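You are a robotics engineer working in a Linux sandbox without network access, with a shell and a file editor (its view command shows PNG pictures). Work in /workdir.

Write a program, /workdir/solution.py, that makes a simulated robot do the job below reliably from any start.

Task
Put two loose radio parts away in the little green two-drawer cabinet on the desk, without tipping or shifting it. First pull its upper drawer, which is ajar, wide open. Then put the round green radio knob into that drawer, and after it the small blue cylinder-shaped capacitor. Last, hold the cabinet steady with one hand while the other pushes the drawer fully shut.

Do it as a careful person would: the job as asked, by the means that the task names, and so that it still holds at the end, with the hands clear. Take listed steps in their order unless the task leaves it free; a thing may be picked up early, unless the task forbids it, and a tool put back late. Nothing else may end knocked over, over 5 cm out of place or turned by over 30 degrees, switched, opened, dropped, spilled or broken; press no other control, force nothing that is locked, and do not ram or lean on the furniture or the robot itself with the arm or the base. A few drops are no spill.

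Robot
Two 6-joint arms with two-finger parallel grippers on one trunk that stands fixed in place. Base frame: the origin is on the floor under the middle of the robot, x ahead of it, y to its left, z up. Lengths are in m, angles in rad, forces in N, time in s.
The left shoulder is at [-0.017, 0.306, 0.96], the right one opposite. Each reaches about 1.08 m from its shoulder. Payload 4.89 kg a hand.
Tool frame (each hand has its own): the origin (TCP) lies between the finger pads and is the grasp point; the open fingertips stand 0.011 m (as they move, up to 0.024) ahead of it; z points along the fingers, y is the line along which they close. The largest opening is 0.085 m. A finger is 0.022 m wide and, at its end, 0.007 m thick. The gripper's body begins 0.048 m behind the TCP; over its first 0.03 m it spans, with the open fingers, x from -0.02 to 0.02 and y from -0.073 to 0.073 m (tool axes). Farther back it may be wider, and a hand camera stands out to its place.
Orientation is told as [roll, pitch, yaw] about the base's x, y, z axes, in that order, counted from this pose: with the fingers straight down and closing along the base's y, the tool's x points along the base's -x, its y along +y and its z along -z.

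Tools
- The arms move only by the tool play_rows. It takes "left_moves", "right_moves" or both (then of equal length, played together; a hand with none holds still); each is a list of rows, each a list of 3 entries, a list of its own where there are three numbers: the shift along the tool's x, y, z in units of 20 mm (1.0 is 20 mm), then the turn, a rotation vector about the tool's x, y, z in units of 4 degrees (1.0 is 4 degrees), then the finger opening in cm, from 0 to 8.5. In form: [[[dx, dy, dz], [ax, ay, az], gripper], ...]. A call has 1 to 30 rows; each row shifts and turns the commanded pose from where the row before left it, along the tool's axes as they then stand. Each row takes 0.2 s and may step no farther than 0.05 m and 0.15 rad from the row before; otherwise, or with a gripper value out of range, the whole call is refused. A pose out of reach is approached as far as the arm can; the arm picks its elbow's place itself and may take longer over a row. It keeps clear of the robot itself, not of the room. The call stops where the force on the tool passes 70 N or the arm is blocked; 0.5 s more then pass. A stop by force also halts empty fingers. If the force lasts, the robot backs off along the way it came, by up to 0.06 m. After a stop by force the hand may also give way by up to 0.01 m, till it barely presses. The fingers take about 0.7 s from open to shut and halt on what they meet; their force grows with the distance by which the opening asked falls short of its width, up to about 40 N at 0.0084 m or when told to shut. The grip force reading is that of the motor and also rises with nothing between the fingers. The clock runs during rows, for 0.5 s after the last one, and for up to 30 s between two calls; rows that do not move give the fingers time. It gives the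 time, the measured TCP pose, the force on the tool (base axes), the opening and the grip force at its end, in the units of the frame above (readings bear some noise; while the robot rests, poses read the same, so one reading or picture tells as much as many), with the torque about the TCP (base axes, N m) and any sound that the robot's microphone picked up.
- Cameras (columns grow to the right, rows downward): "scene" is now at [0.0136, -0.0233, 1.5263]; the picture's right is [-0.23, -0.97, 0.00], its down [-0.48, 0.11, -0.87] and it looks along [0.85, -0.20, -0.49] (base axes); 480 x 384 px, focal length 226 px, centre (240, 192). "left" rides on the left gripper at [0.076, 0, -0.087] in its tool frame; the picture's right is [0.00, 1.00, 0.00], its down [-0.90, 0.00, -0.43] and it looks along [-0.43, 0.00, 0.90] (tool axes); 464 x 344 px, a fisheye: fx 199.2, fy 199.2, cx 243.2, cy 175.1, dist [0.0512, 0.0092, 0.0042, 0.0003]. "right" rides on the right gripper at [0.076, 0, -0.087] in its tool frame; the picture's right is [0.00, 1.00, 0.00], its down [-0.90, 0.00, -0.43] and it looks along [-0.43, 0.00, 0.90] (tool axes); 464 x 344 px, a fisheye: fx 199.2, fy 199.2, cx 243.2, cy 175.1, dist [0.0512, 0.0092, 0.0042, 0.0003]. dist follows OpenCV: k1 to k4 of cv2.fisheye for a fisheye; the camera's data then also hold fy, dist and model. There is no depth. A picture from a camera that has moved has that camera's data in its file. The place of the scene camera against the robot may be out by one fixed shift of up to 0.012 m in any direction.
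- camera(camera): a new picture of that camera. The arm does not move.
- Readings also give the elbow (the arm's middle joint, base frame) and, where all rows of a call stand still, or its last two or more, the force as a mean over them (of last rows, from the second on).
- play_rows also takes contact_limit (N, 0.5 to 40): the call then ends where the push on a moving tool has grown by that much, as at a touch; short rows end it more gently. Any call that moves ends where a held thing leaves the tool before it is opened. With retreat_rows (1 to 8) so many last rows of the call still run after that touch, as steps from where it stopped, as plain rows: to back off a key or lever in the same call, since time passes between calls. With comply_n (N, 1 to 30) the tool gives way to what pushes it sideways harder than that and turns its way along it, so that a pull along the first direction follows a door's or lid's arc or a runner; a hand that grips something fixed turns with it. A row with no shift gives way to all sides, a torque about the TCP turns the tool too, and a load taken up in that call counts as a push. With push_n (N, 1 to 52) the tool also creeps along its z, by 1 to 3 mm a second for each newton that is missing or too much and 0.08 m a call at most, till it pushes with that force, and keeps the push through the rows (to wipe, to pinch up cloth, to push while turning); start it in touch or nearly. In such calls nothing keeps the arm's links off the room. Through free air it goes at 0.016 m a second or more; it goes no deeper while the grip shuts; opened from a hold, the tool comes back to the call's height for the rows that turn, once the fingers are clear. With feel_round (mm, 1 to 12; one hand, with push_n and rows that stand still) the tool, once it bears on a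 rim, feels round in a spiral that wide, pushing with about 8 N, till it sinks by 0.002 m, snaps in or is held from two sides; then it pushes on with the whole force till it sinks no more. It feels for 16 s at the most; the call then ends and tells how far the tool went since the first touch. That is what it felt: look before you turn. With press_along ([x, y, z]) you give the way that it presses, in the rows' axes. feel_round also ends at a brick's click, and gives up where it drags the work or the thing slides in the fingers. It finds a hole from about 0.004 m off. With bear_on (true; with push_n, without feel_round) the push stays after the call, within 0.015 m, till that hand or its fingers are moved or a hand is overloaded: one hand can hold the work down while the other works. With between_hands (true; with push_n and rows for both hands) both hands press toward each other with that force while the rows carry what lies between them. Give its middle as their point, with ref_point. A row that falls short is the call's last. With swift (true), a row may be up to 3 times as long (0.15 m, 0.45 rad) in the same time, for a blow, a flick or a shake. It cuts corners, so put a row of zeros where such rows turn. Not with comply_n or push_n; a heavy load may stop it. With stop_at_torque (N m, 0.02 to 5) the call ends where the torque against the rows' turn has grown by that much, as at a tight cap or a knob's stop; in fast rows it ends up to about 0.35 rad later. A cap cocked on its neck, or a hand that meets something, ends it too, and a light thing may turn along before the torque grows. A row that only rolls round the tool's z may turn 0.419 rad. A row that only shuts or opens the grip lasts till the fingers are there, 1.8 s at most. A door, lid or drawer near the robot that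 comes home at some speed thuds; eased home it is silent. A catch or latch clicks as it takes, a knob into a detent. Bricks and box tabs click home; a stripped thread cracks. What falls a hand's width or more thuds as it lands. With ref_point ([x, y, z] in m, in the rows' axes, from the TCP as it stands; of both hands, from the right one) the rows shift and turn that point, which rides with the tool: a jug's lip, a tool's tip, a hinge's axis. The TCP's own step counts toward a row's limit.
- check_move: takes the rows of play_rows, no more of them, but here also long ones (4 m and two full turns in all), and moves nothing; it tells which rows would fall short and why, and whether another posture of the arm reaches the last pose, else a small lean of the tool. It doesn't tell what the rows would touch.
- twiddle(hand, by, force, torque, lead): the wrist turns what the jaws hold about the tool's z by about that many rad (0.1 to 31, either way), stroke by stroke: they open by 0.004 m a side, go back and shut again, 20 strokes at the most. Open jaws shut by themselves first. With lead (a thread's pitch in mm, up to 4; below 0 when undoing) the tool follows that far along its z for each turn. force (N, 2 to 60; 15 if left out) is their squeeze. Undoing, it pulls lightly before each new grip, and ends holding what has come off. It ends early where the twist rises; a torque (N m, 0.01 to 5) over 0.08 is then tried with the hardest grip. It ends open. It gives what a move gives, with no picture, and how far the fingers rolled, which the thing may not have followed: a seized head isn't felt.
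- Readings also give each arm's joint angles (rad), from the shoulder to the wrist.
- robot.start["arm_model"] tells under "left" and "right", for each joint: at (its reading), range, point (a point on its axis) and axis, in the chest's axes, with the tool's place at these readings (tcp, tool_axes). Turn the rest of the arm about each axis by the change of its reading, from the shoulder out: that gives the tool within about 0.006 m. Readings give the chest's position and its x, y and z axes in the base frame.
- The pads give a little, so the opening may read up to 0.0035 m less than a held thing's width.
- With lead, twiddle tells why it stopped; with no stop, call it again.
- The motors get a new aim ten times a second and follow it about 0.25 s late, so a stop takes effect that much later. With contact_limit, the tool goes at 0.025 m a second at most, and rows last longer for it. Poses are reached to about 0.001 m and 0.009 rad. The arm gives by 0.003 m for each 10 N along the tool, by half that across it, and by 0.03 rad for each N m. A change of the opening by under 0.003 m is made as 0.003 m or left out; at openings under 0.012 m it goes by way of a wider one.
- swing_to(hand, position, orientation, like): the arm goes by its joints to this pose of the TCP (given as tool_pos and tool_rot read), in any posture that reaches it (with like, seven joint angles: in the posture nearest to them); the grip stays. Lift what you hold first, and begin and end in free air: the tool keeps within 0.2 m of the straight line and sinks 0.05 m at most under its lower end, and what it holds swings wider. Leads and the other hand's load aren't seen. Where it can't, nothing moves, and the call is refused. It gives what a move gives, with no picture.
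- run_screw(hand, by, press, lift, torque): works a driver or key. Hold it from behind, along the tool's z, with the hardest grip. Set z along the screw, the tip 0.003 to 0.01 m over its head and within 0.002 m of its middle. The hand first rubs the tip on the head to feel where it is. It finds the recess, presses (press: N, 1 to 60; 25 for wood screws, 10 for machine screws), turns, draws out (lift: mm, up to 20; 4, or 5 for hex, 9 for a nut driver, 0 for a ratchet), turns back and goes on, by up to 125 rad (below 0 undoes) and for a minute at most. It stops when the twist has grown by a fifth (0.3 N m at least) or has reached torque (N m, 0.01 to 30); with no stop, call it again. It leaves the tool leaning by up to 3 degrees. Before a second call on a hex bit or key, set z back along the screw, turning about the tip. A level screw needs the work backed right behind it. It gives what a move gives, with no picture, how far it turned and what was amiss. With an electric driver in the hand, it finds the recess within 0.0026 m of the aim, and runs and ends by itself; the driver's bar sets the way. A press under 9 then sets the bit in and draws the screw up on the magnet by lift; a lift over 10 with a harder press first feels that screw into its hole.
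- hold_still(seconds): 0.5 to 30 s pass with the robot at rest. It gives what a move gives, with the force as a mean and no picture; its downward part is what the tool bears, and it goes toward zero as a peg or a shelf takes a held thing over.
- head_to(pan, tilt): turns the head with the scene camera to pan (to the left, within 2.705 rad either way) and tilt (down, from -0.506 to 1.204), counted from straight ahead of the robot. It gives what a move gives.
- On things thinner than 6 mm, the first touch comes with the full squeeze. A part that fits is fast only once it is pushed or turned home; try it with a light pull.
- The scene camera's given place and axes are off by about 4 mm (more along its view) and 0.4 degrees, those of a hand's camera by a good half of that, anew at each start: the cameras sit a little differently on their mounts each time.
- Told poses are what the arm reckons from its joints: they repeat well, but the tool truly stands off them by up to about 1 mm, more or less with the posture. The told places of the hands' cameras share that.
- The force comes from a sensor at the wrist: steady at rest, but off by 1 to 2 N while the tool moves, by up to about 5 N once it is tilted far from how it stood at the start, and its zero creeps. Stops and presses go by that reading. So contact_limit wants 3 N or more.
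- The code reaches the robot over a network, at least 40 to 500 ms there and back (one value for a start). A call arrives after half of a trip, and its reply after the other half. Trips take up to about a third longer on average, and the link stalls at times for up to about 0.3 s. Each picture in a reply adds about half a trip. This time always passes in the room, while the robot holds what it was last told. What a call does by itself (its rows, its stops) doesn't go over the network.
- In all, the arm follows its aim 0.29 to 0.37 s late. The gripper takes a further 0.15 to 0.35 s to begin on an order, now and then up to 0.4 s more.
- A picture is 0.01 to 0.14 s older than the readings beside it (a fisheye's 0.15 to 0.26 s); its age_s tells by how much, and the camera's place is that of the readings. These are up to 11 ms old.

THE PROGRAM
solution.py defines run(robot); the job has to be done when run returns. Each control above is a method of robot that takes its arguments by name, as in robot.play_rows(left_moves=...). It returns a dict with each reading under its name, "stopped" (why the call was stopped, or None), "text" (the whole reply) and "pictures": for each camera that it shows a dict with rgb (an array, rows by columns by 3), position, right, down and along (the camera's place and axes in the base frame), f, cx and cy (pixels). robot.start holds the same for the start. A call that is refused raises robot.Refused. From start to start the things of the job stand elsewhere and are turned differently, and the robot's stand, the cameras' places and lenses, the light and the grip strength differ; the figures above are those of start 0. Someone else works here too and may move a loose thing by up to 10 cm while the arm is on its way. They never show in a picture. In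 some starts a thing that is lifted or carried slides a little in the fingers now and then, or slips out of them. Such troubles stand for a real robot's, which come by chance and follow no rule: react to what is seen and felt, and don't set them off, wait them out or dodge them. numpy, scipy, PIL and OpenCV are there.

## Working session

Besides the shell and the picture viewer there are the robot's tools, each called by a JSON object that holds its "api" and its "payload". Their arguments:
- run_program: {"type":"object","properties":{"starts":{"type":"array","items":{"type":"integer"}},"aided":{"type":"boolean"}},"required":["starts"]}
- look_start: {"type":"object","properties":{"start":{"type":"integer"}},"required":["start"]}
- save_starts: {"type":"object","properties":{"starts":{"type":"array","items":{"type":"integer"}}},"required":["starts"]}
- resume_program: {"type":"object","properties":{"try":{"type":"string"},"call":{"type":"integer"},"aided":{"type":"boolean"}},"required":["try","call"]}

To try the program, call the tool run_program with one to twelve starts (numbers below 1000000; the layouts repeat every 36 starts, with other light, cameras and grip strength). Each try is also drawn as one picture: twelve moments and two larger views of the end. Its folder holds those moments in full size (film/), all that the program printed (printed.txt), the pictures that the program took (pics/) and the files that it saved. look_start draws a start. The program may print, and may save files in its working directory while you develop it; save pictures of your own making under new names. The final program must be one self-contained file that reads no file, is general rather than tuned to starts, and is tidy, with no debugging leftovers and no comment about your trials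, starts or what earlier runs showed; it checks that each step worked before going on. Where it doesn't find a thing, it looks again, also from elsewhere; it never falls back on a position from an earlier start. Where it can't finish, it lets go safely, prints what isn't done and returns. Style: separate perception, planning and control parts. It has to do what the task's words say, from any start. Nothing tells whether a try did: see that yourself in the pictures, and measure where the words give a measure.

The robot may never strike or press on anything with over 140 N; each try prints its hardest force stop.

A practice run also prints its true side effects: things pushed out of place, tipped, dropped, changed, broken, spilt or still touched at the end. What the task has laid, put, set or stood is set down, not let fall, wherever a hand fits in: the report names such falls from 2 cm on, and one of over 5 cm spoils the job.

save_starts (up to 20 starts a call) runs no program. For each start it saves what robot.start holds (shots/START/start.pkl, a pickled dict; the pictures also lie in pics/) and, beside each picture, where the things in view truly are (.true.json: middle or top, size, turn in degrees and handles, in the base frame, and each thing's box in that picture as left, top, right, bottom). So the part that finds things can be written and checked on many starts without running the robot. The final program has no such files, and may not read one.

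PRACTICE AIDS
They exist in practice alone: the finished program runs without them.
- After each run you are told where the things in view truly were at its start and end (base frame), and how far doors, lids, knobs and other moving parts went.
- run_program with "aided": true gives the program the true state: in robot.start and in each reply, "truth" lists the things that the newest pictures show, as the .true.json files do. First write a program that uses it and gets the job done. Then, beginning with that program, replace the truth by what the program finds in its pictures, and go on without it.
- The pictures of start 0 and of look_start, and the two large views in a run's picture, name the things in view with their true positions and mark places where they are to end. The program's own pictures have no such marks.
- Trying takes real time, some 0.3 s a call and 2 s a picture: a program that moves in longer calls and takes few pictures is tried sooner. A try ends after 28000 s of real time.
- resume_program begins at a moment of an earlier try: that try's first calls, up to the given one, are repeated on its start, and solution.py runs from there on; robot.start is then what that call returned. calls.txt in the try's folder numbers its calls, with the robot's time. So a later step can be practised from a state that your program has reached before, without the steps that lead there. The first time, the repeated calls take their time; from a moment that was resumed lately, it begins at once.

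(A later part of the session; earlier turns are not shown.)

```bash
cd /workdir; cat src/4_control.py src/dev_log.py
```

```text
# ======================================================================================
# Control
# ======================================================================================

ROW_SHIFT, ROW_TURN, MOST_ROWS = 0.02, np.radians(4), 30
BUMP = 6.0             # a push on the hand that ends a move near things
TOUCH = 3.5            # a push that counts as having touched, in slow moves
HOLD_FORCE = 22.0


def turn_between(a, b):
    return Rotation.from_matrix(a.axes.T @ b.axes).as_rotvec()


class Body:
    """The robot: its latest readings, its cameras, and the moves of one hand at a time."""

    def __init__(self, robot):
        self.robot, self.reading = robot, robot.start
        self.arms = {hand: Arm(robot.start["arm_model"][hand], np.array(robot.start["chest position"])) for hand in HANDS}
        self.orders = dict.fromkeys(HANDS, FULLY_OPEN)
        self.mounts = {camera: np.zeros(6) for camera in (*HANDS, "scene")}

    def pose(self, hand):
        turn = Rotation.from_euler("xyz", self.reading[f"{hand}_tool_rot"]).as_matrix()
        return Pose(np.array(self.reading[f"{hand}_tool_pos"]), turn * [-1, 1, -1])

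    def joints(self, hand):
        return np.delete(self.reading[f"{hand}_joint angles"], 2)

    def width(self, hand):
        return round(float(np.clip(self.reading[f"{hand}_width"], 0, FULLY_OPEN)), 3)

    def force(self, hand):
        return np.array(self.reading.get(f"{hand}_mean force", self.reading[f"{hand}_force"]))

    def balls(self, hand, rough=True):
        return self.arms[hand].balls(self.joints(hand), self.width(hand), rough)

    def view(self, camera, picture=None):
        picture = picture or self.robot.camera(camera=camera)["pictures"][camera]
        return View(picture, join_balls([self.balls(hand, rough=False) for hand in HANDS])).remounted(self.mounts[camera])

    def turn_head(self, pan, tilt):
        self.reading = self.robot.head_to(pan=pan, tilt=tilt)

    def play(self, hand, poses, rest=0, **options):
        """Go through these poses, one row each, then rest for some rows. Gives why it stopped, or None."""
        poses = [self.pose(hand), *poses]
        poses += poses[-1:] * rest
        rows = [[((b.point - a.point) @ a.axes / ROW_SHIFT).tolist(), (turn_between(a, b) / ROW_TURN).tolist(), 100 * self.orders[hand]]
                for a, b in zip(poses, poses[1:])]
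        for first in range(0, len(rows), MOST_ROWS):
            try:
                self.reading = self.robot.play_rows(**{f"{hand}_moves": rows[first:first + MOST_ROWS]}, **options)
            except self.robot.Refused as refusal:
                raise Trouble(f"a move was refused: {refusal}") from None
            if self.reading["stopped"]:
                return self.reading["stopped"]
        return None

    def follow(self, hand, poses):
        """Go along a finely sampled path in free air, speeding up and slowing down gently."""
        steps = [max(np.linalg.norm(b.point - a.point) / 0.035, np.linalg.norm(turn_between(a, b)) / 0.11)
                 for a, b in zip(poses, poses[1:])]
        done = np.cumsum([0, *steps])
        pace = np.minimum(np.bartlett(int(done[-1]) + 6)[1:-1] * (done[-1] + 5) / 6, 1)
        marks = np.searchsorted(done, np.cumsum(pace) / pace.sum() * done[-1]).clip(0, len(poses) - 1)
        return self.play(hand, [poses[mark] for mark in marks], rest=2)

    def line(self, hand, goal, step=0.02, **options):
        """Go straight to a pose, by about this much in a row."""
        start = self.pose(hand)
        shift, turn = goal.point - start.point, turn_between(start, goal)
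        count = int(max(np.linalg.norm(shift) / step, np.linalg.norm(turn) / 0.1)) + 1
        return self.play(hand, [Pose(start.point + share * shift, start.axes @ Rotation.from_rotvec(share * turn).as_matrix())
                                for share in np.linspace(0, 1, count + 1)[1:]], **options)

    def miss(self, hand, goal):
        return np.linalg.norm(goal.point - self.pose(hand).point)

    def trim(self, hand, goal):
        """Take out what is left of an error, and check that the hand is there."""
        if self.miss(hand, goal) > 0.001:
            self.line(hand, goal, rest=2, contact_limit=BUMP)
        if self.miss(hand, goal) > 0.004:
            raise Trouble(f"the {hand} hand did not get to its place")

    def grip(self, hand, opening, rest=5):
        self.orders[hand] = opening
        self.play(hand, [], rest)

    def bear_down(self, hand):
        """Press straight down, and go on doing so until this hand next moves."""
        self.play(hand, [], 10, push_n=HOLD_FORCE, press_along=(-UP @ self.pose(hand).axes).tolist(), bear_on=True)


class Pilot:
    """Takes the hands along planned ways, and remembers how to get them out again."""

    def __init__(self, body, planner):
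        self.body, self.planner = body, planner
        self.rests = {hand: body.joints(hand) for hand in HANDS}
        self.ways_out = {hand: [] for hand in HANDS}
        self.held = dict.fromkeys(HANDS)

    def plan(self, hand, *motions):
        """A plan for this hand with the other one at rest; None if there is no room for it."""
        other = self.body.arms[OTHER[hand]].balls(self.rests[OTHER[hand]], FULLY_OPEN, rough=True)
        plan = self.planner.plan_any(hand, motions, other)
        return plan if plan.margin >= LEAST_MARGIN else None

    def path(self, plan):
        return plan.motion.path(plan.choice, self.planner.world)

    def check_hold(self, hand):
        if self.held[hand] and not 0.008 < self.body.width(hand) < 0.034:
            kind, self.held[hand] = self.held[hand].kind, None
            self.planner.world.lose(kind)
            raise Trouble(f"the {kind.name} is not in the fingers")

    def travel(self, hand, joints, opening=FULLY_OPEN):
        """Go to these joint angles above the cabinet's top; an empty hand takes the opening on the way."""
        body = self.body
        self.back_out(hand)
        if not self.held[hand]:
            body.orders[hand] = opening
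        if np.abs(joints - body.joints(hand)).max() < 0.01:
            return body.grip(hand, body.orders[hand])
        poses = self.planner.route(hand, body.joints(hand), joints, Carry(body.width(hand), self.held[hand]), body.balls(OTHER[hand]))
        if poses is None:
            raise Trouble(f"there is no clear way for the {hand} arm")
        stopped = body.follow(hand, poses)
        if stopped:
            body.grip(hand, body.orders[hand])
        self.check_hold(hand)
        if stopped or body.miss(hand, poses[-1]) > 0.01:
            raise Trouble(f"the {hand} arm was stopped on its way: {stopped}")

    def rest(self, hand):
        if np.abs(self.rests[hand] - self.body.joints(hand)).max() > 0.05:
            self.travel(hand, self.rests[hand])

    def begin(self, *plans):
        """Go to where the plans begin, one hand after the other; the second hand makes way first."""
        self.rest(OTHER[plans[0].hand])
        for plan in plans:
            self.travel(plan.hand, self.body.arms[plan.hand].inverse(self.path(plan)[0])[0], plan.motion.opening)

    def advance(self, hand, goal, step=0.02, limit=BUMP):
        """Go straight on among things until the goal or a touch. Gives whether something was touched."""
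        self.ways_out[hand].append(self.body.pose(hand))
        stopped = self.body.line(hand, goal, step, rest=2, contact_limit=limit)
        if stopped and self.held[hand]:
            self.body.grip(hand, 0.0)
        self.check_hold(hand)
        return bool(stopped)

    def reach(self, hand, goal):
        """Go straight to a goal that should be free."""
        if self.advance(hand, goal):
            raise Trouble(f"the {hand} hand met something on its way in")
        self.body.trim(hand, goal)

    def back_out(self, hand):
        """Go back up the way the hand came."""
        while self.ways_out[hand]:
            goal = self.ways_out[hand].pop()
            if self.body.line(hand, goal, 0.012):
                self.body.grip(hand, self.body.orders[hand])
                self.body.line(hand, goal, 0.012, contact_limit=2 * BUMP)
        self.check_hold(hand)




# ---------------- development logging (not part of the final program) ----------------
import pickle as _pk, time as _tm, traceback as _tb
np.set_printoptions(precision=4, suppress=True, linewidth=220)
_L = open("log.txt", "w"); _T = {}; _SHOTS = []; _J = {}; _t0 = _tm.time()
class _Late(BaseException): pass
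import threading as _th, os as _os
_LIMIT = 4200
def _kill(): print("WATCHDOG", file=_L, flush=True); _os._exit(3)
_W = _th.Timer(_LIMIT + 300, _kill); _W.daemon = True; _W.start()
def _log(*a):
    if _tm.time() - _t0 > _LIMIT and not _J.get("late"): _J["late"] = 1; raise _Late()
    r = _J["body"].reading if "body" in _J else {}
    print("%6.1f" % r.get("time_s", 0), *a, file=_L, flush=True)
def _truecab():
    t, d = _T.get("card file"), _T.get("upper card file drawer")
    if not t or not d: return None
    h, c = np.array(d["handles"][0]), np.array(t["centre"])
    return Cabinet(c[0], c[1], np.angle(np.exp(1j * np.arctan2(*(h - c)[1::-1])) + np.exp(1j * np.radians(t["yaw"] - 90))), d["now"])
def _cerr(c):
    t = _truecab()
    if t is None: return c.state
    return "err", np.r_[t.to_local(c.origin)[:2] * 1e3, np.degrees((c.yaw - t.yaw + np.pi) % (2 * np.pi) - np.pi), (c.slide - t.slide) * 1e3].round(1), "true", t.state
def _perr(p):
    t = _T.get("radio knob" if p.kind is KNOB else "capacitor")
    return (p.kind.name, p.centre, "up" if p.upright else p.axis) + (("err", ((p.centre - t["centre"]) * 1e3).round(1), "tilt", t.get("tilt")) if t else ())
class _Robot:
    def __init__(s, r): s.r, s.start, s.Refused = r, r.start, r.Refused; s.upd(r.start)
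    def upd(s, x):
        for t in x.get("truth", []): _T[t["name"]] = t
    def camera(s, camera):
        x = s.r.camera(camera=camera); s.upd(x); b = _J["body"]; w = _J.get("world")
        _SHOTS.append(dict(cam=camera, pic=x["pictures"][camera], truth=dict(_T), reading={k: v for k, v in b.reading.items() if k not in ("pictures", "truth")},
                           mount=b.mounts[camera].copy(), cab=w and w.cabinet.state, desk=w and (*w.desk.origin[:2], w.desk.yaw), who=[f.name for f in _tb.extract_stack()[-6:-2]]))
        _log("  picture", len(_SHOTS) - 1, camera); return x
    def head_to(s, **k): return s.r.head_to(**k)
    def play_rows(s, **k):
        x = s.r.play_rows(**k); s.upd(x); h = "left" if "left_moves" in k else "right"
        _log("     rows", h, len(k[h + "_moves"]), {a: b for a, b in k.items() if "moves" not in a and a != "press_along"}, x[h + "_tool_pos"], "F", x.get(h + "_mean force", x[h + "_force"]),
             "oF", x[OTHER[h] + "_force"], "w", x[h + "_width"], (x["stopped"] or "")[:110], x.get("heard") or "")
        return x
def _wrap(owner, name, show):
    f = getattr(owner, name) if owner else globals()[name]
    def g(*a, **k):
        out = f(*a, **k); show(out, *a, **k); return out
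    setattr(owner, name, g) if owner else globals().__setitem__(name, g)
def _enter(owner, name):
    f = getattr(owner, name)
    def g(*a, **k):
        _log(">>", name, *[x.name for x in a[1:] if isinstance(x, Kind)], "(real %.0f)" % (_tm.time() - _t0))
        try: return f(*a, **k)
        except Trouble as e: _log("!!", name, e); raise
    setattr(owner, name, g)
for _n in "sight search_on hold_cabinet measure_cabinet confirm_cabinet find inspect ready_pair pull_drawer push_drawer pick_up set_down set_aside withdraw".split(): _enter(Job, _n)
_wrap(Body, "__init__", lambda o, s, *a: _J.update(body=s))
_wrap(World, "__init__", lambda o, s, *a: (_J.update(world=s), _log("desk", s.desk.origin, s.desk.yaw)))
_wrap(None, "fit_cabinet", lambda o, v, *a: _log("   fit_cab", len(v), "%.2f" % o[2], *_cerr(o[0]), *([(o[1] * 1e3).round(1)] if len(v) > 2 else [])))
_wrap(None, "fit_part", lambda o, v, *a: _log("   fit_part", len(v), "%.2f" % o[1], *_perr(o[0])))
_wrap(World, "put", lambda o, s, p, t=1: _log("   put %.2f" % t, *_perr(p)))
_wrap(Planner, "plan", lambda p, *a: _log("   plan", p.hand, type(p.motion).__name__, "c%.1f m%.2f" % (p.cost, p.margin), p.choice.round(3)))
_run = run
def run(robot):
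    try: _run(_Robot(robot))
    except (Exception, _Late): _log(_tb.format_exc()); print(_tb.format_exc()[-600:])
    finally: _pk.dump(_SHOTS, open("shots.pkl", "wb")); print("pictures", len(_SHOTS), "real %.0f s" % (_tm.time() - _t0))
```

```bash
cd /workdir; cat src/5_job.py
```

```text
# ======================================================================================
# The job
# ======================================================================================

ATTEMPTS = 8
WIDE_OPEN, SHUT = TRAVEL - 0.012, 0.004


def survey(body, rng):
    """Find the desk and, roughly, the cabinet; look around with the head if the first pictures don't show them."""
    views = [body.view(camera, picture) for camera, picture in body.robot.start["pictures"].items()]
    for pan in (0.0, -0.6, 0.6, -1.2, 1.2, None):
        desk = find_desk(views, rng)
        place = spot_cabinet(views, desk) if desk else None
        if place is not None:
            return World(desk, Cabinet(*place[:2], 0.0, AJAR))
        if pan is not None:
            body.turn_head(pan, 0.6)
            views.append(body.view("scene"))
    raise Trouble("the desk or the cabinet is nowhere to be seen")


class Job:
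    """The steps of the task. Each checks its result and raises Trouble if it is to be tried again."""

    def __init__(self, robot):
        self.rng, self.body = np.random.default_rng(0), Body(robot)
        self.world = survey(self.body, self.rng)
        self.planner = Planner(self.body.arms, self.world, self.rng)
        self.pilot = Pilot(self.body, self.planner)
        self.scout = self.hands_by_nearness(self.world.cabinet.origin)[0]
        self.last_seen = {kind: self.world.desk.to_base([0.2, 0.05, 0]) for kind in KINDS}
        self.drawer_unchecked = False

    def hands_by_nearness(self, point):
        return sorted(HANDS, key=lambda hand: np.linalg.norm(point - self.body.arms[hand].base))

    def loose(self):
        held = [part.kind for part in self.pilot.held.values() if part]
        return [kind for kind in KINDS if kind not in self.world.stored and kind not in held]

    # ---- looking ----

    def look(self, hands, motion):
        for hand in hands:
            plan = self.pilot.plan(hand, motion)
            if plan:
                self.pilot.begin(plan)
                return self.body.view(hand)
        raise Trouble("no hand can look there")

    def measure_cabinet(self, spins=(-0.8, 0.8), mount_spread=(1e-5, 1e-5)):
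        """Look at the cabinet from above with the hand turned in several ways, and fit it to all those views."""
        world, views = self.world, []
        for spin in spins * 4:
            view = self.look([self.scout], Look(world.cabinet.middle, spin))
            found, agreement = locate_cabinet(view, world.cabinet, self.rng)
            if agreement < 0.55:
                continue
            views = [*views, view] if found.offset_from(world.cabinet) < 0.025 else [view]
            world.move_cabinet(found)
            if len(views) >= len(spins):
                found, mount, agreement = fit_cabinet(views[-len(spins):], found, mount_spread)
                if agreement > 0.62:
                    world.move_cabinet(found)
                    self.body.mounts[self.scout] += mount
                    self.drawer_unchecked = False
                    for view in views:
                        world.note(view.remounted(mount), self.loose())
                    return
        raise Trouble("the cabinet cannot be made out")

    def confirm_cabinet(self, hand):
        """Check from where the hand is that the cabinet still stands where it was measured; else measure it anew."""
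        before, view = self.world.cabinet, self.body.view(hand)
        start = before if hand == self.scout else settle_cabinet(view, before, self.rng)
        found, _, agreement = fit_cabinet([view], start)
        if agreement > 0.6 and found.slid(before.slide).offset_from(before) < (0.006 if hand == self.scout else 0.015):
            return True
        self.measure_cabinet()
        if self.world.cabinet.offset_from(before) > 0.004:
            raise Trouble("the cabinet has been moved")
        return False

    def approach(self, *plans):
        """Bring the hands to where their plans at the cabinet begin, and make sure that it has not moved meanwhile."""
        self.pilot.begin(*plans)
        if not self.confirm_cabinet(plans[-1].hand):
            self.pilot.begin(*plans)

    def sight(self, kind, place):
        """Look at a place, from two sides if need be. Gives a view that shows the part there, or None."""
        world, view = self.world, None
        for _ in range(2):
            world.forget(kind)
            view = self.look(self.hands_by_nearness(place), Look(place, earlier=view))
            world.note(view, self.loose())
            if kind in world.parts and np.linalg.norm(world.parts[kind].centre - place) < 0.04:
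                self.last_seen[kind] = world.parts[kind].centre
                return view
            if world.trust.get(kind, 0) > 0.6:
                break
        return None

    def search_on(self, kind):
        """Look at the nearest place that has not been seen yet; when there is none, begin anew."""
        world = self.world
        places = world.unseen_places(kind)
        if not len(places):
            world.lookalikes[kind] = np.zeros((0, 3))
            world.lose(kind)
            return self.measure_cabinet()
        place = places[np.linalg.norm(places - self.last_seen[kind], axis=1).argmin()]
        world.unseen[kind] &= np.linalg.norm(world.places - place, axis=1) > 0.035
        world.note(self.look(self.hands_by_nearness(place), Look(place)), self.loose())

    def find(self, kind):
        """Look at where a part was seen, and search for it if it is not there. Gives a near view of it."""
        world = self.world
        if kind in world.lifted and kind not in world.parts:  # it may have fallen into the drawer
            place = world.cabinet.to_base([FRONT_INNER + world.cabinet.slide / 2, 0, TRAY_FLOOR])
            world.note(self.look(self.hands_by_nearness(place), Look(place)), self.loose())
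        for _ in range(20):
            if kind not in world.parts:
                self.search_on(kind)
            elif view := self.sight(kind, world.parts[kind].centre):
                return view
        raise Trouble(f"the {kind.name} is nowhere to be seen")

    def inspect(self, plan, views):
        """Refit the part that is to be grasped to the newest close view, and to the earlier ones that agree with it."""
        world, expected, view = self.world, plan.motion.part, self.body.view(plan.hand)
        kind = expected.kind
        spots = [place for _, place in spot_parts(view, kind, world.desk, world.cabinet)
                 if np.linalg.norm(place - expected.centre) < 0.02]
        if not spots:
            world.lose(kind)
            world.note(view, self.loose())
            raise Trouble(f"the {kind.name} is no longer where it was")
        views.append(view)
        part, overlap = fit_part(views, kind, spots[0], self.rng)
        if overlap < 0.3:
            world.lookalikes[kind] = np.r_[world.lookalikes[kind], spots[:1]]
            world.lose(kind)
            raise Trouble(f"that is not the {kind.name}")
        world.put(part)
        plan.motion.part = part
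        askew = not part.upright and abs(part.axis @ self.body.pose(plan.hand).axes[:, 1]) > 0.3
        if askew or self.planner.rate(plan.hand, plan.motion, plan.choice, self.body.balls(OTHER[plan.hand]))[1] < LEAST_MARGIN / 2:
            raise Trouble(f"the {kind.name} has to be taken another way")

    # ---- the drawer ----

    def hold_cabinet(self, hold):
        _, over, touch = self.pilot.path(hold)
        self.pilot.reach(hold.hand, over)
        free = self.body.force(hold.hand)
        if not self.pilot.advance(hold.hand, touch.moved(-0.006 * UP), 0.001, TOUCH):
            raise Trouble("the holding hand did not meet the cabinet")
        self.body.bear_down(hold.hand)
        if (self.body.force(hold.hand) - free)[2] < HOLD_FORCE / 3:
            raise Trouble("the holding hand does not bear on the cabinet")

    def ready_pair(self, pair):
        """Bring both hands over their places and have the holding one bear down on the cabinet."""
        hold, work = pair
        self.approach(*sorted(pair, key=lambda plan: plan.hand == self.scout))
        self.hold_cabinet(hold)
        if not self.confirm_cabinet(work.hand):
            self.pilot.begin(*pair)
            self.hold_cabinet(hold)

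    def release_pair(self, pair, slide):
        self.world.move_cabinet(self.world.cabinet.slid(slide))
        for plan in pair[::-1]:
            self.pilot.back_out(plan.hand)
        self.measure_cabinet()

    def pull_drawer(self):
        """Pull the drawer wide open, with the other hand steadying the cabinet if it can reach."""
        pilot, cabinet = self.pilot, self.world.cabinet
        plans = self.planner.plan_pair([Pull()], -0.025)
        if plans:
            self.ready_pair(plans)
        else:
            plans = (pilot.plan(self.scout, Pull()),)
            if plans[0] is None:
                raise Trouble("no hand can get behind the drawer's front")
            self.approach(*plans)
        hand = plans[-1].hand
        above, hook, pulled, free, away = pilot.path(plans[-1])
        self.drawer_unchecked = True
        pilot.reach(hand, between(hook, above, 0.7))
        pilot.reach(hand, hook)
        self.body.line(hand, pulled, 0.003, rest=2, contact_limit=22)
        short = (pulled.point - self.body.pose(hand).point) @ cabinet.outward
        pilot.ways_out[hand] = [pose.moved(-short * cabinet.outward) for pose in (away, free)]
        self.release_pair(plans, max(TRAVEL - 0.003 - short, cabinet.slide))
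        if self.world.cabinet.slide < WIDE_OPEN:
            raise Trouble("the drawer is not wide open yet")

    def push_drawer(self, slide):
        """Push the drawer in to this slide while the other hand holds the cabinet. Gives whether it was felt to come home."""
        pilot, body, cabinet = self.pilot, self.body, self.world.cabinet
        pair = self.planner.plan_pair([Push(opening, slide) for opening in Touch.OPENINGS], 0.025)
        if pair is None:
            raise Trouble("the hands cannot hold the cabinet and push its drawer at once")
        self.ready_pair(pair)
        hand = pair[1].hand
        _, before, home, free, away = pilot.path(pair[1])
        self.drawer_unchecked = True
        pilot.reach(hand, before)
        stopped = body.line(hand, home.moved(0.005 * cabinet.outward), 0.004, rest=2, contact_limit=22)
        if not stopped and slide == 0:
            stopped = body.line(hand, home.moved(-0.011 * cabinet.outward), 0.0005, rest=2, contact_limit=4.5)
        short = (body.pose(hand).point - home.point) @ cabinet.outward
        pilot.ways_out[hand] = [pose.moved(max(short, 0) * cabinet.outward) for pose in (away, free)]
        self.release_pair(pair, np.clip(slide + short, 0, max(cabinet.slide, 0)))
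        return bool(stopped) and short < 0.004

    # ---- the parts ----

    def plan_grasps(self, kind, slide):
        """A grasp for each hand that can take the part with the drawer this far out, the best first."""
        with self.world.supposing(slide):
            grasps = [[Grasp(self.world.parts[kind], opening) for opening in Grasp.OPENINGS] for _ in HANDS]
            plans = [self.pilot.plan(hand, *motions) for hand, motions in zip(HANDS, grasps)]
        return sorted(filter(None, plans), key=lambda plan: plan.cost + 1.5 * (plan.hand != self.scout))

    def plan_last_part(self):
        """Looking ahead: the best way for either hand to stand the capacitor in the open drawer, or None."""
        motion = SetDown(Part(CAPACITOR, 0.02 * UP, -UP))
        with self.world.supposing(max(self.world.cabinet.slide, WIDE_OPEN)):
            return min(filter(None, (self.pilot.plan(hand, motion) for hand in HANDS)), key=lambda plan: plan.cost, default=None)

    def plan_stowing(self, hand, held):
        """A plan to set a held part down in the drawer; the knob leaves room for the capacitor."""
        last = self.plan_last_part() if held.kind is KNOB else None
        return self.pilot.plan(hand, SetDown(held, reserved=last and last.motion.room(self.pilot.path(last)[1])))

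    def leads_to_drawer(self, grasp):
        return self.pilot.plan(grasp.hand, SetDown(grasp.motion.held_part(self.pilot.path(grasp)[-1]))) is not None

    def pick_up(self, plan, view):
        pilot, hand, views = self.pilot, plan.hand, [view]
        pilot.begin(plan)
        _, clear, near, _ = pilot.path(plan)
        pilot.reach(hand, clear)
        pilot.reach(hand, near)
        self.inspect(plan, views)
        _, _, near, take = pilot.path(plan)
        pilot.reach(hand, between(take, near, 0.7))
        if pilot.advance(hand, take, 0.003):
            if self.body.miss(hand, take) > 0.012:
                raise Trouble("the fingers met something on the way down")
            self.body.line(hand, self.body.pose(hand).moved(0.004 * UP))
        self.body.grip(hand, 0.0, 8)
        pilot.held[hand] = plan.motion.held_part(self.body.pose(hand))
        self.world.lose(plan.motion.part.kind)
        pilot.check_hold(hand)
        self.world.lifted.add(plan.motion.part.kind)
        pilot.back_out(hand)

    def set_down(self, plan):
        """Lower the held part until it touches, and let go. Gives where it then is."""
        pilot, body, hand = self.pilot, self.body, plan.hand
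        above, down, _ = pilot.path(plan)
        body.trim(hand, above)
        touched = (pilot.advance(hand, between(down, above, 0.011 / (above.point - down.point)[2]), 0.004)
                   or pilot.advance(hand, down.moved(-0.011 * UP), 0.0008, TOUCH))
        if not touched or body.miss(hand, down) > 0.016:
            self.measure_cabinet()
            raise Trouble("the part did not touch down where it should")
        held, pose, pilot.held[hand] = pilot.held[hand], body.pose(hand), None
        body.grip(hand, body.width(hand) + 0.010, 6)
        pilot.back_out(hand)
        return Part(held.kind, pose.carry(held.centre[None])[0], pose.turn(held.axis))

    def set_aside(self, hand):
        """Put the held part on a free place of the desk that is handy for the hand that best reaches into the drawer."""
        held, last = self.pilot.held[hand], self.plan_last_part()
        places = self.world.free_places(held.kind)
        far = np.maximum(np.linalg.norm(places - self.body.arms[last.hand if last else self.scout].base, axis=1), 0.8)
        for place in places[np.argsort(3 * far + np.linalg.norm(places - self.last_seen[held.kind], axis=1))][:24:3]:
            plan = self.pilot.plan(hand, SetDown(held, place))
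            if plan:
                self.pilot.begin(plan)
                return self.world.put(self.set_down(plan))
        raise Trouble(f"there is no free place for the {held.kind.name}")

    def clear_the_way(self):
        """Before the drawer comes out, move such parts aside as could hardly be taken afterwards."""
        def later(kind):
            return min((plan.cost for plan in self.plan_grasps(kind, TRAVEL)), default=np.inf)

        for kind in self.loose():
            if kind not in self.world.parts or later(kind) > 3:
                view = self.find(kind)
                plans = self.plan_grasps(kind, self.world.cabinet.slide)
                if plans and later(kind) > max(3, plans[0].cost + 2):
                    self.pick_up(plans[0], view)
                    self.set_aside(plans[0].hand)

    # ---- the steps ----

    def study_cabinet(self):
        self.measure_cabinet((-1.9, 0.0, 1.9), (0.0013, 0.003))

    def check_drawer(self):
        if self.drawer_unchecked:
            self.measure_cabinet()

    def open_drawer(self):
        self.check_drawer()
        if self.world.cabinet.slide < WIDE_OPEN:
            self.let_go()
            self.clear_the_way()
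            self.pull_drawer()

    def put_away(self, kind):
        world, pilot = self.world, self.pilot
        self.open_drawer()
        if kind in self.loose():
            view = self.find(kind)
            if world.cabinet.holds(world.parts[kind].centre):
                return world.stored.add(kind)
            plans = self.plan_grasps(kind, world.cabinet.slide)
            if not plans:
                if self.plan_grasps(kind, AJAR):
                    self.push_drawer(AJAR)
                raise Trouble(f"the {kind.name} cannot be taken with the drawer open")
            self.pick_up(next(filter(self.leads_to_drawer, plans[:-1]), plans[-1]), view)
        hand = next(hand for hand in HANDS if pilot.held[hand])
        plan = self.plan_stowing(hand, pilot.held[hand])
        if plan is None:
            self.set_aside(hand)
            raise Trouble(f"the {kind.name} has to be taken anew to get into the drawer")
        self.approach(plan)
        felt = self.set_down(plan)
        if not self.sight(kind, felt.centre) and world.trust.get(kind, 0) < 0.6:
            world.put(felt)
        if not world.cabinet.holds(world.parts[kind].centre):
            raise Trouble(f"the {kind.name} is not in the drawer")
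        world.stored.add(kind)

    def shut_drawer(self):
        self.check_drawer()
        if not self.push_drawer(0.0) or self.world.cabinet.slide > SHUT:
            raise Trouble("the drawer is not fully shut yet")

    def let_go(self):
        for hand in HANDS:
            if self.pilot.held[hand]:
                self.set_aside(hand)

    def withdraw(self):
        for hand in self.rng.permutation(HANDS):
            self.pilot.rest(str(hand))

    def attempt(self, step):
        """Try a step until it works, backing the hands out after each trouble. Gives whether it did."""
        for _ in range(ATTEMPTS):
            try:
                for hand in HANDS:
                    self.pilot.back_out(hand)
                step()
                return True
            except Trouble as trouble:
                print(f"Trying again: {trouble}.")
        return False


def run(robot):
    names = ["measure the cabinet", "open the drawer", "put the knob in", "put the capacitor in", "shut the drawer"]
    try:
        job = Job(robot)
    except Trouble as trouble:
        return print(f"Nothing is done: {trouble}.")
    steps = [job.study_cabinet, job.open_drawer, lambda: job.put_away(KNOB), lambda: job.put_away(CAPACITOR), job.shut_drawer]
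    done = next((index for index, step in enumerate(steps) if not job.attempt(step)), len(steps))
    left = names[done:] + [name for name, step in (("set down what is held", job.let_go), ("take the hands clear", job.withdraw))
                           if not job.attempt(step)]
    print("Not done: " + ", ".join(left) + "." if left else "Done: both parts are in the drawer, and it is shut.")
```

```bash
cd /workdir; cat src/2_perception.py
```

```text
# ======================================================================================
# Perception
# ======================================================================================

def ramp(value, start, end):
    """0 up to start, 1 from end on."""
    return np.clip((value - start) / (end - start), 0, 1)


class View:
    """One picture with its camera, its colour classes, and the robot's own parts that may hide things."""

    def __init__(self, picture, balls):
        self.origin = np.array(picture["position"], float)
        self.axes = np.array([picture["right"], picture["down"], picture["along"]], float)
        self.focal = np.array([picture["f"], picture.get("fy", picture["f"])])
        self.middle = np.array([picture["cx"], picture["cy"]])
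        self.lens = np.r_[picture["dist"][::-1], 1.0] if picture.get("model") == "fisheye" else None
        self.rgb = cv2.GaussianBlur(np.float32(picture["rgb"]), (0, 0), 0.7)
        apart = np.linalg.norm(balls[0] - self.origin, axis=1) > balls[1] + 0.025
        self.balls = balls[0][apart], balls[1][apart]

        # Colours are taken against the brightest pixels, which are desk and paper.
        logs = np.log(self.rgb + 8)
        darkest = self.rgb.min(2)
        usable = self.rgb.max(2) < 250
        logs -= np.median(logs[usable & (darkest >= np.percentile(darkest[usable], 88))], axis=0)
        self.light = logs[..., 1]
        green, blue = logs[..., 1] - logs[..., 0], logs[..., 2] - logs[..., 1]
        self.pale = ramp(self.light, -0.95, -0.65) * ramp(np.hypot(green, blue), 0.2, 0.12)
        self.green = ramp(green, 0.25, 0.4) * ramp(blue, 0.15, 0.05)
        self.teal = ramp(green, 0.1, 0.2) * ramp(blue, 0.22, 0.12) * ramp(self.light, -0.25, -0.45)
        self.cabinet = np.maximum(self.teal, 0.6 * ramp(self.light, -1.5, -1.9))
        around = cv2.medianBlur(np.uint8(np.clip(128 + 200 * blue, 0, 255)), 61)
        bluer = blue - (np.float32(around) - 127.5) / 200
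        self.tints = {KNOB: ramp(bluer, -0.03, -0.11) * ramp(blue, 0.0, -0.08) * ramp(green, 0.05, 0.16),
                      CAPACITOR: ramp(bluer, 0.04, 0.16) * ramp(blue, 0.03, 0.13) * ramp(green, -0.08, 0.0)}

    def remounted(self, mount):
        """The same picture with the camera shifted and turned (three numbers each, in its own axes)."""
        view = copy(self)
        view.origin = self.origin + mount[:3] @ self.axes
        view.axes = Rotation.from_rotvec(mount[3:]).as_matrix() @ self.axes
        return view

    def project(self, points):
        seen = (points - self.origin) @ self.axes.T
        if self.lens is None:
            return self.middle + self.focal * seen[..., :2] / np.maximum(seen[..., 2:], 1e-3)
        off = np.hypot(seen[..., 0], seen[..., 1]) + 1e-12
        angle = np.arctan2(off, seen[..., 2])
        return self.middle + self.focal * seen[..., :2] * (angle * np.polyval(self.lens, angle ** 2) / off)[..., None]

    def rays(self, pixels):
        flat = (pixels - self.middle) / self.focal
        off = np.linalg.norm(flat, axis=-1, keepdims=True) + 1e-12
        angle = np.arctan(off)
        if self.lens is not None:
            for _ in range(10):
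                angle = off / np.polyval(self.lens, angle ** 2)
        return np.concatenate([np.sin(angle) * flat / off, np.cos(angle)], -1) @ self.axes

    def inside(self, pixels, border=2):
        within = ((pixels >= border) & (pixels < np.array(self.rgb.shape[1::-1]) - 1 - border)).all(-1)
        if self.lens is None:
            return within
        return within & (np.linalg.norm((pixels - self.middle) / self.focal, axis=-1) < 1.12)

    def read(self, image, pixels):
        """The image's values at a table of pixels."""
        return cv2.remap(image, np.float32(pixels), None, cv2.INTER_LINEAR, borderMode=cv2.BORDER_CONSTANT)

    def hidden(self, points, margin=0.003):
        """Which points lie behind the robot's own parts."""
        distance = np.linalg.norm(points - self.origin, axis=-1, keepdims=True)
        centres, radii = self.balls[0] - self.origin, self.balls[1]
        along = (points - self.origin) / distance @ centres.T
        crossing = dot(centres, centres) - along ** 2 < (radii + margin) ** 2
        return (crossing & (along > 0) & (along < distance + radii)).any(-1)

    def free(self, image):
        """The image with zeros wherever the robot or the lens's rim is."""
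        rows, columns = image.shape
        pixels = np.stack(np.meshgrid(np.arange(1.5, columns, 4), np.arange(1.5, rows, 4)), -1)
        usable = self.inside(pixels, 0) & ~self.hidden(self.origin + 2 * self.rays(pixels), 0.002)
        return image * cv2.resize(np.float32(usable), (columns, rows))

    def edge_offsets(self, pixels, normals, reach):
        """For each pixel, how far along its normal the nearest clear colour step lies, and its strength."""
        steps = np.arange(-reach - 1, reach + 1.1, 0.5)
        line, along = pixels[:, None] + steps[:, None] * normals[:, None], normals[:, None, ::-1] * [1, -1]
        profile = np.mean([self.read(self.rgb, line + k * along) for k in (-1.5, 0, 1.5)], axis=0)
        slope = np.linalg.norm(profile[:, 2:] - profile[:, :-2], axis=2)
        before, here, after, steps = slope[:, :-2], slope[:, 1:-1], slope[:, 2:], steps[2:-2]
        worth = np.sqrt(here) * np.exp(-(steps / reach) ** 2) * ((here >= before) & (here > after))
        each, peak = np.arange(len(pixels)), worth.argmax(1)
        before, here, after = before[each, peak], here[each, peak], after[each, peak]
        nudge = 0.25 * (before - after) / np.minimum(before - 2 * here + after, -1e-6)
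        return steps[peak] + np.clip(nudge, -0.25, 0.25), here * (worth[each, peak] > 0)


def find_desk(views, rng):
    """The desk's frame from its pale top and the green cupboard under it, or None."""
    patches = [("pale", 1.0, grid([0.01, -0.8, 0], [0.45, 0.7, 0], (4, 8, 1))),
               ("pale", 1.0, grid([0.003, -0.9, 0], [0.025, 0.7, 0], (3, 16, 1))),
               ("pale", -1.0, grid([-0.03, -0.9, -0.03], [-0.005, 0.7, -0.03], (3, 16, 1))),
               ("green", 0.7, grid([0.04, 0.05, -0.6], [0.04, 0.75, -0.15], (1, 6, 4))),
               ("green", 0.5, grid([0.04, 0.004, -0.6], [0.04, 0.04, -0.15], (1, 4, 5))),
               ("green", -0.5, grid([0.04, -0.04, -0.6], [0.04, -0.004, -0.15], (1, 4, 5)))]
    images = [{name: view.free(getattr(view, name)) for name in ("pale", "green")} for view in views]

    def cost(trials):
        yaw, ahead, aside = trials.T[..., None]
        total = 0
        for name, weight, patch in patches:
            points = (level(yaw) * (ahead + patch[:, 0])[..., None] + (DESK_HEIGHT + patch[:, 2:]) * UP
                      + level(yaw + np.pi / 2) * (aside + patch[:, 1])[..., None])
            total -= weight * np.mean([v.read(i[name], v.project(points)).mean(1) for v, i in zip(views, images)], 0)
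        return total

    (yaw, ahead, aside), best = search(cost, [-1.6, 0.25, -1.2], [1.6, 1.1, 0.8], rng, 4000, 12)
    origin = ahead * level(yaw) + aside * level(yaw + np.pi / 2)
    return Frame(*origin[:2], yaw) if best < -1.0 else None


def spot_cabinet(views, desk):
    """A rough middle of the cabinet: where a body of its size is teal in all views. None if nowhere."""
    places = desk.to_base(grid([*WORK_AREA[0], 0], [*WORK_AREA[1], 0], (36, 65, 1)))
    points = places[:, None] + grid([-0.045, -0.045, 0.02], [0.045, 0.045, 0.19], (3, 3, 4))
    teal, seen = 0, 0
    for view in views:
        pixels = view.project(points)
        teal += view.read(view.free(view.teal), pixels).mean(1)
        seen += view.read(view.free(np.ones_like(view.teal)), pixels).mean(1)
    share = teal / (seen + 0.5)
    return places[share > 0.9 * share.max()].mean(0) if share.max() > 0.4 else None


def outline_cabinet(view, near, slide, rng):
    """Guesses at the cabinet's pose from above: both ways round of the outline that best covers its colour."""
    size, step = 220, 0.003
    plane = near * [1, 1, 0] + (grid([0, 0, 0], [size - 1, size - 1, 0], (size, size, 1)) - [size / 2, size / 2, 0]) * step
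    pixels = view.project(plane + (DESK_HEIGHT + CABINET_TOP) * UP).reshape(size, size, 2).transpose(1, 0, 2)
    vote = view.read(view.free(2 * view.cabinet - 1), pixels)
    shape = Cabinet(0.0, 0.0, 0.0, slide)
    corners = np.concatenate([grid(*box, (2, 2, 2)) for box in (shape.body[0], shape.front[0])]) - [slide / 2, 0, 0]

    def cost(trials):
        totals = []
        for trial in trials:
            rays = Frame(*trial).to_base(corners) - view.origin
            flat = view.origin + rays * (DESK_HEIGHT + CABINET_TOP - view.origin[2]) / rays[:, 2:] - near
            mask = np.zeros((size, size), np.uint8)
            cv2.fillConvexPoly(mask, cv2.convexHull(np.int32((flat[:, :2] / step + size / 2) * 8)), 1, shift=3)
            totals.append(-cv2.mean(vote, mask)[0] * cv2.countNonZero(mask))
        return np.array(totals)

    (x, y, yaw), _ = search(cost, [*near[:2] - 0.15, -np.pi], [*near[:2] + 0.15, np.pi], rng, 2500)
    return [Cabinet(*([x, y] - slide / 2 * level(way)[:2]), way, slide) for way in (yaw, yaw + np.pi)]


class Edges:
    """The points on the cabinet's edges that a view should show, with their normals in the picture."""

    def __init__(self, view, cabinet):
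        moving = np.r_[cabinet.front, cabinet.walls[:2]]
        table = np.array([np.r_[a + (b - a) * t, unit(b - a), slides]
                          for slides, boxes in enumerate((cabinet.body, moving)) for box in boxes for a, b in box_edges(box)
                          for t in np.linspace(0, 1, int(np.linalg.norm(b - a) / 0.005) + 2)[1:-1]])
        local, eye = table[:, :3], cabinet.to_local(view.origin)
        points = cabinet.to_base(local)
        pixels = view.project(points)
        normals = unit(view.project(cabinet.to_base(local + 0.001 * table[:, 3:6])) - pixels)[:, ::-1] * [1, -1]
        behind, ahead = (cast(eye, view.rays(pixels + side * normals) @ cabinet.axes, cabinet.sheets)[1] for side in (-1.2, 1.2))
        use = ((cast(eye, unit(local - eye), cabinet.boxes)[0] > np.linalg.norm(local - eye, axis=1) - 0.001)
               & (behind != ahead) & view.inside(pixels, 4) & ~view.hidden(points, 0.004))
        self.slides, self.pixels = table[use, 6], pixels[use]
        self.local = local[use] - np.outer(self.slides * cabinet.slide, [1, 0, 0])
        self.normals = np.where(behind[:, None] < 0, -normals, normals)[use]
        self.outline = ((behind < 0) | (ahead < 0))[use]

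    def points(self, state):
        """Where they are for a cabinet's state (x, y, yaw, slide), or for many."""
        x, y, yaw, slide = np.moveaxis(state, -1, 0)[..., None]
        out, across = self.local[:, 0] + self.slides * slide, self.local[:, 1]
        flat = x + out * np.cos(yaw) - across * np.sin(yaw), y + out * np.sin(yaw) + across * np.cos(yaw)
        return np.stack([*flat, np.broadcast_to(DESK_HEIGHT + self.local[:, 2], out.shape)], -1)


def settle_cabinet(view, guess, rng, span=(0.016, 0.016, 0.12, 0.016)):
    """Move a guess to where the outline has the cabinet's colour inside, and the inner edges show."""
    edges = Edges(view, guess)
    if len(edges.local) < 40:
        return guess
    relief = np.sqrt(cv2.GaussianBlur(view.rgb[..., 1], (0, 0), 1.0))

    def cost(trials):
        pixels = view.project(edges.points(trials))

        def step(image, reach):
            return view.read(image, pixels - reach * edges.normals) - view.read(image, pixels + reach * edges.normals)

        colour = (step(view.cabinet, 1.5) + step(view.cabinet, 4)) * edges.outline
        return 0.01 * (((trials - guess.state) / span) ** 2).sum(1) - (colour + np.tanh(np.abs(step(relief, 1.2)))).mean(1)

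    state, _ = search(cost, guess.state - span, guess.state + span, rng, 400, 7)
    return Cabinet(*state[:3], np.clip(state[3], 0, TRAVEL))


def overhang(view, cabinet):
    """The share of the strip just ahead of the drawer that has the cabinet's colour, as if the drawer were farther out."""
    local = grid([0.003, -0.045, FRONT_TOP], [0.012, 0.045, FRONT_TOP], (4, 12, 1)) + [FRONT_OUTER + cabinet.slide, 0, 0]
    points, eye = cabinet.to_base(local), cabinet.to_local(view.origin)
    pixels = view.project(points)
    use = np.isinf(cast(eye, unit(local - eye), cabinet.boxes + [[-0.001], [0.001]])[0]) & view.inside(pixels) & ~view.hidden(points)
    return view.read(view.teal, pixels[None])[0] @ use / (use.sum() + 2)


def fit_cabinet(views, guess, mount_spread=(1e-5, 1e-5)):
    """Draw the cabinet's edges onto those in the pictures.

    Given some spread (shift, turn), the mount of the camera that took them all is fitted as well.
    Gives the cabinet, the mount, and the share of edges that agree in the worst picture.
    """
    start, spread = np.r_[guess.state, np.zeros(6)], np.r_[0.01, 0.01, 0.1, 0.01, np.repeat(mount_spread, 3)]
    state = start
    for reach in (4, 3, 2) if len(views) == 1 else (6, 5, 4, 3, 2):
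        matches = []
        for view in views:
            edges = Edges(view.remounted(state[4:]), Cabinet(*state[:4]))
            if len(edges.local) < 40:
                return guess, start[4:], 0.0
            offsets, strength = view.edge_offsets(edges.pixels, edges.normals, reach)
            matches.append((view, edges, edges.pixels + offsets[:, None] * edges.normals, strength))

        def gaps(trial):
            return [dot(view.remounted(trial[4:]).project(edges.points(trial[:4])) - found, edges.normals)
                    for view, edges, found, _ in matches]

        weight = np.concatenate([ramp(strength, 1.5, 12) * np.where(edges.outline, 1.0, 0.7) for _, edges, _, strength in matches])
        state = least_squares(lambda trial: np.r_[weight * np.concatenate(gaps(trial)), (trial - start) / spread], state,
                              loss="soft_l1", f_scale=reach / 6, x_scale=spread, xtol=1e-4, ftol=1e-4).x
    cabinet = Cabinet(*state[:3], np.clip(state[3], -0.002, TRAVEL + 0.002))
    agreement = min(np.average((np.abs(gap) < 1.2) & (strength > 2.5), weights=np.where(edges.outline, 1.0, 0.4))
                    - 0.5 * ramp(overhang(view.remounted(state[4:]), cabinet), 0.2, 0.55)
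                    for gap, (view, edges, _, strength) in zip(gaps(state), matches))
    return cabinet, state[4:], agreement


def locate_cabinet(view, guess, rng):
    """The cabinet in one view, near a guess or else anywhere around it, and the share of its edges that agree."""
    def guesses():
        yield guess
        yield settle_cabinet(view, guess, rng)
        for slide in (guess.slide, *np.linspace(0, TRAVEL, 5)):
            yield from (settle_cabinet(view, rough, rng) for rough in outline_cabinet(view, guess.middle, slide, rng))

    fits = []
    for start in guesses():
        cabinet, _, agreement = fit_cabinet([view], start)
        fits.append((cabinet, agreement))
        best = max(fits, key=lambda fit: fit[1])
        if len(fits) % 2 == 0 and best[1] > 0.78 - 0.01 * len(fits):
            break
    return best


def part_cover(kind, origin, rays, centres, axes):
    """Which rays meet the coloured faces of a part, for each of many centres and axes."""
    height = kind.cylinders[-1][2]
    eye = origin - centres
    eye_along, ray_along = dot(eye, axes)[:, None], axes @ rays.T
    ray_along = np.where(np.abs(ray_along) < 1e-6, 1e-6, ray_along)
    a, b = 1.000001 - ray_along ** 2, eye @ rays.T - eye_along * ray_along
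    cover = False
    for radius, foot, top in kind.cylinders:
        square = b ** 2 - a * (dot(eye, eye)[:, None] - eye_along ** 2 - radius ** 2)
        root = np.sqrt(np.maximum(square, 0))
        ends = [(end - height / 2 - eye_along) / ray_along for end in (foot, top)]
        enter, leave = np.maximum((-b - root) / a, np.minimum(*ends)), np.minimum((root - b) / a, np.maximum(*ends))
        hit = (square > 0) & (enter < leave)
        if kind is CAPACITOR:  # its top is bare metal inside a thin rim
            off = a * enter ** 2 + 2 * b * enter + dot(eye, eye)[:, None] - eye_along ** 2
            hit &= (off > (0.85 * radius) ** 2) | (ray_along > 0)
        cover |= hit
    return cover


def resting_place(origin, ray, kind, desk, cabinet):
    """Where a part seen along a ray would be: on the cabinet, in its drawer or on the desk. None if nowhere."""
    def at(support):
        return origin + ray * (DESK_HEIGHT + support + kind.cylinders[-1][2] / 2 - origin[2]) / ray[2]

    def in_sight(place):
        blocked = min(cast(frame.to_local(origin), ray[None] @ frame.axes, boxes)[0][0]
                      for frame, boxes in ((cabinet, cabinet.sheets), (desk, KEEP_OUT)))
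        return blocked > np.linalg.norm(place - origin)

    on_top, in_drawer, on_desk = at(CABINET_TOP), at(TRAY_FLOOR), at(0.0)
    flat = desk.to_local(on_desk)[:2]
    options = ((on_top, (np.abs(cabinet.to_local(on_top)[:2]) < [HALF_LENGTH - 0.005, HALF_WIDTH - 0.005]).all()),
               (in_drawer, cabinet.holds(in_drawer)),
               (on_desk, ((flat > WORK_AREA[0]) & (flat < WORK_AREA[1])).all()))
    return next((place for place, borne in options if borne and in_sight(place)), None)


def spot_parts(view, kind, desk, cabinet):
    """Blobs of the part's colour and size, as (likeness, place)."""
    tint = view.free(view.tints[kind])
    count, labels, stats, middles = cv2.connectedComponentsWithStats(
        cv2.morphologyEx(np.uint8(cv2.GaussianBlur(tint, (0, 0), 0.8) > 0.35), cv2.MORPH_CLOSE, np.ones((3, 3), np.uint8)))
    spots = []
    for label in np.flatnonzero(stats[1:, cv2.CC_STAT_AREA] >= 5) + 1:
        ray = view.rays(middles[label])
        place = resting_place(view.origin, ray, kind, desk, cabinet) if ray[2] < -0.3 else None
        if place is None:
            continue
        blob, distance = labels == label, np.linalg.norm(place - view.origin)
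        scale = distance / view.focal[0]
        area = tint[blob].sum() * scale ** 2 / kind.shown_area
        width, length = (np.sort(cv2.minAreaRect(cv2.findNonZero(np.uint8(blob)))[1]) + 1) * scale
        surroundings = cv2.circle(np.zeros(tint.shape, np.uint8), np.int32(middles[label]), int(0.04 / scale), 1, -1)
        alone = tint[blob].sum() / tint[surroundings > 0].sum()
        likeness = (ramp(area, 0.0, 1.0) * ramp(area, 4.0, 2.5) * ramp(length, 0.055, 0.04) * ramp(width, 0.004, 0.012)
                    * ramp(alone, 0.35, 0.65))
        if likeness > 0.1:
            spots.append((likeness * ramp(distance, 1.0, 0.3), place))
    return spots


def fit_part(views, kind, near, rng):
    """The pose that best covers the part's colour in close views. Gives the part and its overlap (0 to 1) in the last view."""
    patches = []
    for view in views:
        span = 0.032 * view.focal[0] / np.linalg.norm(near - view.origin)
        pixels = view.project(near) + grid([-span, -span], [span, span], (40, 40))
        rays = view.rays(pixels)
        use = view.inside(pixels) & ~view.hidden(view.origin + rays * np.linalg.norm(near - view.origin), 0.0)
        patches.append((view.origin, np.float32(rays[use]), view.read(view.tints[kind], pixels[None])[0][use]))
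    model = Part(kind, near, UP)
    support = near[2] - model.height / 2

    def parts(trials, rise):
        axes = level(trials[:, 3]) * np.sqrt(1 - rise ** 2) + rise * UP
        return np.c_[trials[:, :2], support + trials[:, 2] + model.depth(rise)], axes

    def overlap(trials, rise):
        shares = []
        for origin, rays, tint in patches:
            cover = part_cover(kind, np.float32(origin), rays, *map(np.float32, parts(trials, rise)))
            both = cover @ tint
            shares.append(both / (cover.sum(1) + tint.sum() - both + 1))
        return np.array(shares)

    fits = []
    for rise, bias in ((1.0, 0.04), (0.0, 0.0)) if kind is CAPACITOR else ((1.0, 0.0),):
        trial, cost = search(lambda t: 3 * t[:, 2] - overlap(t, rise).mean(0), [*near[:2] - 0.015, 0.0, -np.pi],
                             [*near[:2] + 0.015, 0.025, np.pi], rng, 400, 7)
        centres, axes = parts(trial[None], rise)
        fits.append((bias - cost, Part(kind, centres[0], axes[0]), overlap(trial[None], rise)[-1, 0]))
    return max(fits, key=lambda fit: fit[0])[1:]


class World:
    """What is known of the room: the desk's frame, the cabinet, the parts, and which places have been seen."""

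    def __init__(self, desk, cabinet):
        self.desk, self.cabinet = desk, cabinet
        self.parts, self.trust, self.lifted, self.stored = {}, {}, set(), set()
        self.lookalikes = {kind: np.zeros((0, 3)) for kind in KINDS}
        places = grid([*WORK_AREA[0] + 0.02, 0.01], [*WORK_AREA[1] - 0.02, 0.01], (25, 47, 1))
        self.places = desk.to_base(places[box_distance(places + 0.02 * UP, KEEP_OUT) > 0.02])
        self.bare = np.zeros(len(self.places), bool)
        self.unseen = {kind: np.ones(len(self.places), bool) for kind in KINDS}

    def move_cabinet(self, cabinet):
        """Take a new finding of the cabinet; what lies in its drawer goes along."""
        for kind in self.stored:
            part, old = self.parts[kind], self.cabinet
            centre = cabinet.to_base(old.to_local(part.centre) + [cabinet.slide - old.slide, 0, 0])
            self.parts[kind] = Part(kind, centre, cabinet.axes @ (part.axis @ old.axes))
        self.cabinet = cabinet

    @contextmanager
    def supposing(self, slide):
        """For planning ahead: take the drawer to be this far out."""
        real = self.cabinet
        self.move_cabinet(real.slid(slide))
        try:
            yield
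        finally:
            self.move_cabinet(real)

    def shown(self, view, points):
        """Which points a view shows from near by and at a slant, with nothing known in the way."""
        eye, distance = self.cabinet.to_local(view.origin), np.linalg.norm(points - view.origin, axis=1)
        depth, _ = cast(eye, unit(self.cabinet.to_local(points) - eye), self.cabinet.sheets + [[-0.004], [0.004]])
        depth = np.minimum(depth, cast(self.desk.to_local(view.origin), unit(points - view.origin) @ self.desk.axes, KEEP_OUT)[0])
        return ((distance < 0.5) & (depth > distance) & (view.origin[2] - points[:, 2] < 0.985 * distance)
                & view.inside(view.project(points), 12) & ~view.hidden(points, 0.008))

    def note(self, view, kinds):
        """Take in where a view shows these loose parts, and where it shows none."""
        shown = self.shown(view, self.places)
        patches = view.project(self.places[shown, None] + grid([-0.025, -0.025, -0.01], [0.025, 0.025, -0.01], (9, 9, 1)))
        if shown.any():
            self.bare[shown] = (view.read(view.pale, patches).min(1) > 0.5) & (np.ptp(view.read(view.light, patches), axis=1) < 0.25)
        for kind in kinds:
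            self.unseen[kind] &= ~shown
            if kind in self.parts and self.shown(view, self.parts[kind].centre[None])[0]:
                self.trust[kind] *= 0.3
            for likeness, place in spot_parts(view, kind, self.desk, self.cabinet):
                possible = kind in self.lifted or place[2] < DESK_HEIGHT + TRAY_FLOOR
                if possible and likeness > self.trust.get(kind, 0) and (np.linalg.norm(self.lookalikes[kind] - place, axis=1) > 0.02).all():
                    self.put(Part(kind, place, UP), likeness)

    def put(self, part, trust=1.0):
        self.parts[part.kind], self.trust[part.kind] = part, trust

    def forget(self, kind):
        self.parts.pop(kind, None)
        self.trust.pop(kind, None)

    def lose(self, kind):
        """Forget where a part is; every place has to be looked at anew."""
        self.forget(kind)
        self.unseen[kind][:] = True

    def unseen_places(self, kind):
        beside = box_distance(self.cabinet.to_local(self.places), self.cabinet.body) > 0.012
        return self.places[self.unseen[kind] & beside]

    def free_places(self, kind):
        """Bare places with room for a hand all round, even with the drawer open."""
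        room = np.minimum(box_distance(self.desk.to_local(self.places), KEEP_OUT) + 0.03,
                          box_distance(self.cabinet.to_local(self.places + 0.1 * UP), self.cabinet.slid(TRAVEL).boxes))
        for other in self.parts.values():
            if other.kind is not kind:
                room = np.minimum(room, np.linalg.norm(self.places - other.centre, axis=1) + 0.02)
        return self.places[self.bare & (room > 0.09) & (self.desk.to_local(self.places)[:, 0] > 0.07)]
```

```bash
cd /workdir; python build.py; cat build.py lg.sh ed.py; ls runs
```

```text
1880 lines
import sys,dev
s=dev.source()
if 'final' not in sys.argv: s+=open('/workdir/src/dev_log.py').read()
open('/workdir/solution.py','w').write(s); compile(s,'solution.py','exec'); print(len(s.splitlines()),'lines')
#!/bin/bash
# compact log
grep -v "rows .* {} " runs/$1/log.txt | sed -e 's/true \[[^]]*\]//' -e 's/; the commanded pose now//' -e 's/the force on the tool changed by as much as was asked/TOUCH/' -e "s/{'contact_limit': /cl/" -e 's/ oF \[[^]]*\]//' | cut -c1-170
def sub(f,a,b):
    import glob
    f=glob.glob(f'/workdir/src/{f}*.py')[0]
    s=open(f).read(); assert s.count(a)==1,(f,a,s.count(a)); open(f,'w').write(s.replace(a,b))
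def between(f,a,b,new):
    import glob
    f=glob.glob(f'/workdir/src/{f}*.py')[0]
    s=open(f).read(); assert s.count(a)==1,(f,a,s.count(a)); i=s.index(a); j=s.index(b,i+len(a)) if b else len(s); open(f,'w').write(s[:i]+new+s[j:])
002_start1
004_start0
005_start13
005_start4
006_start4
007_start4
008_start4
009_start0
009_start4
010_start1
010_start13
010_start15
010_start18
010_start29
010_start6
011_start0
012_start0
013_start31
014_start13
014_start16
015_start0
015_start31
016_start16
016_start28
017_start16
018_start1
018_start15
018_start18
018_start29
018_start5
018_start6
019_start31
```

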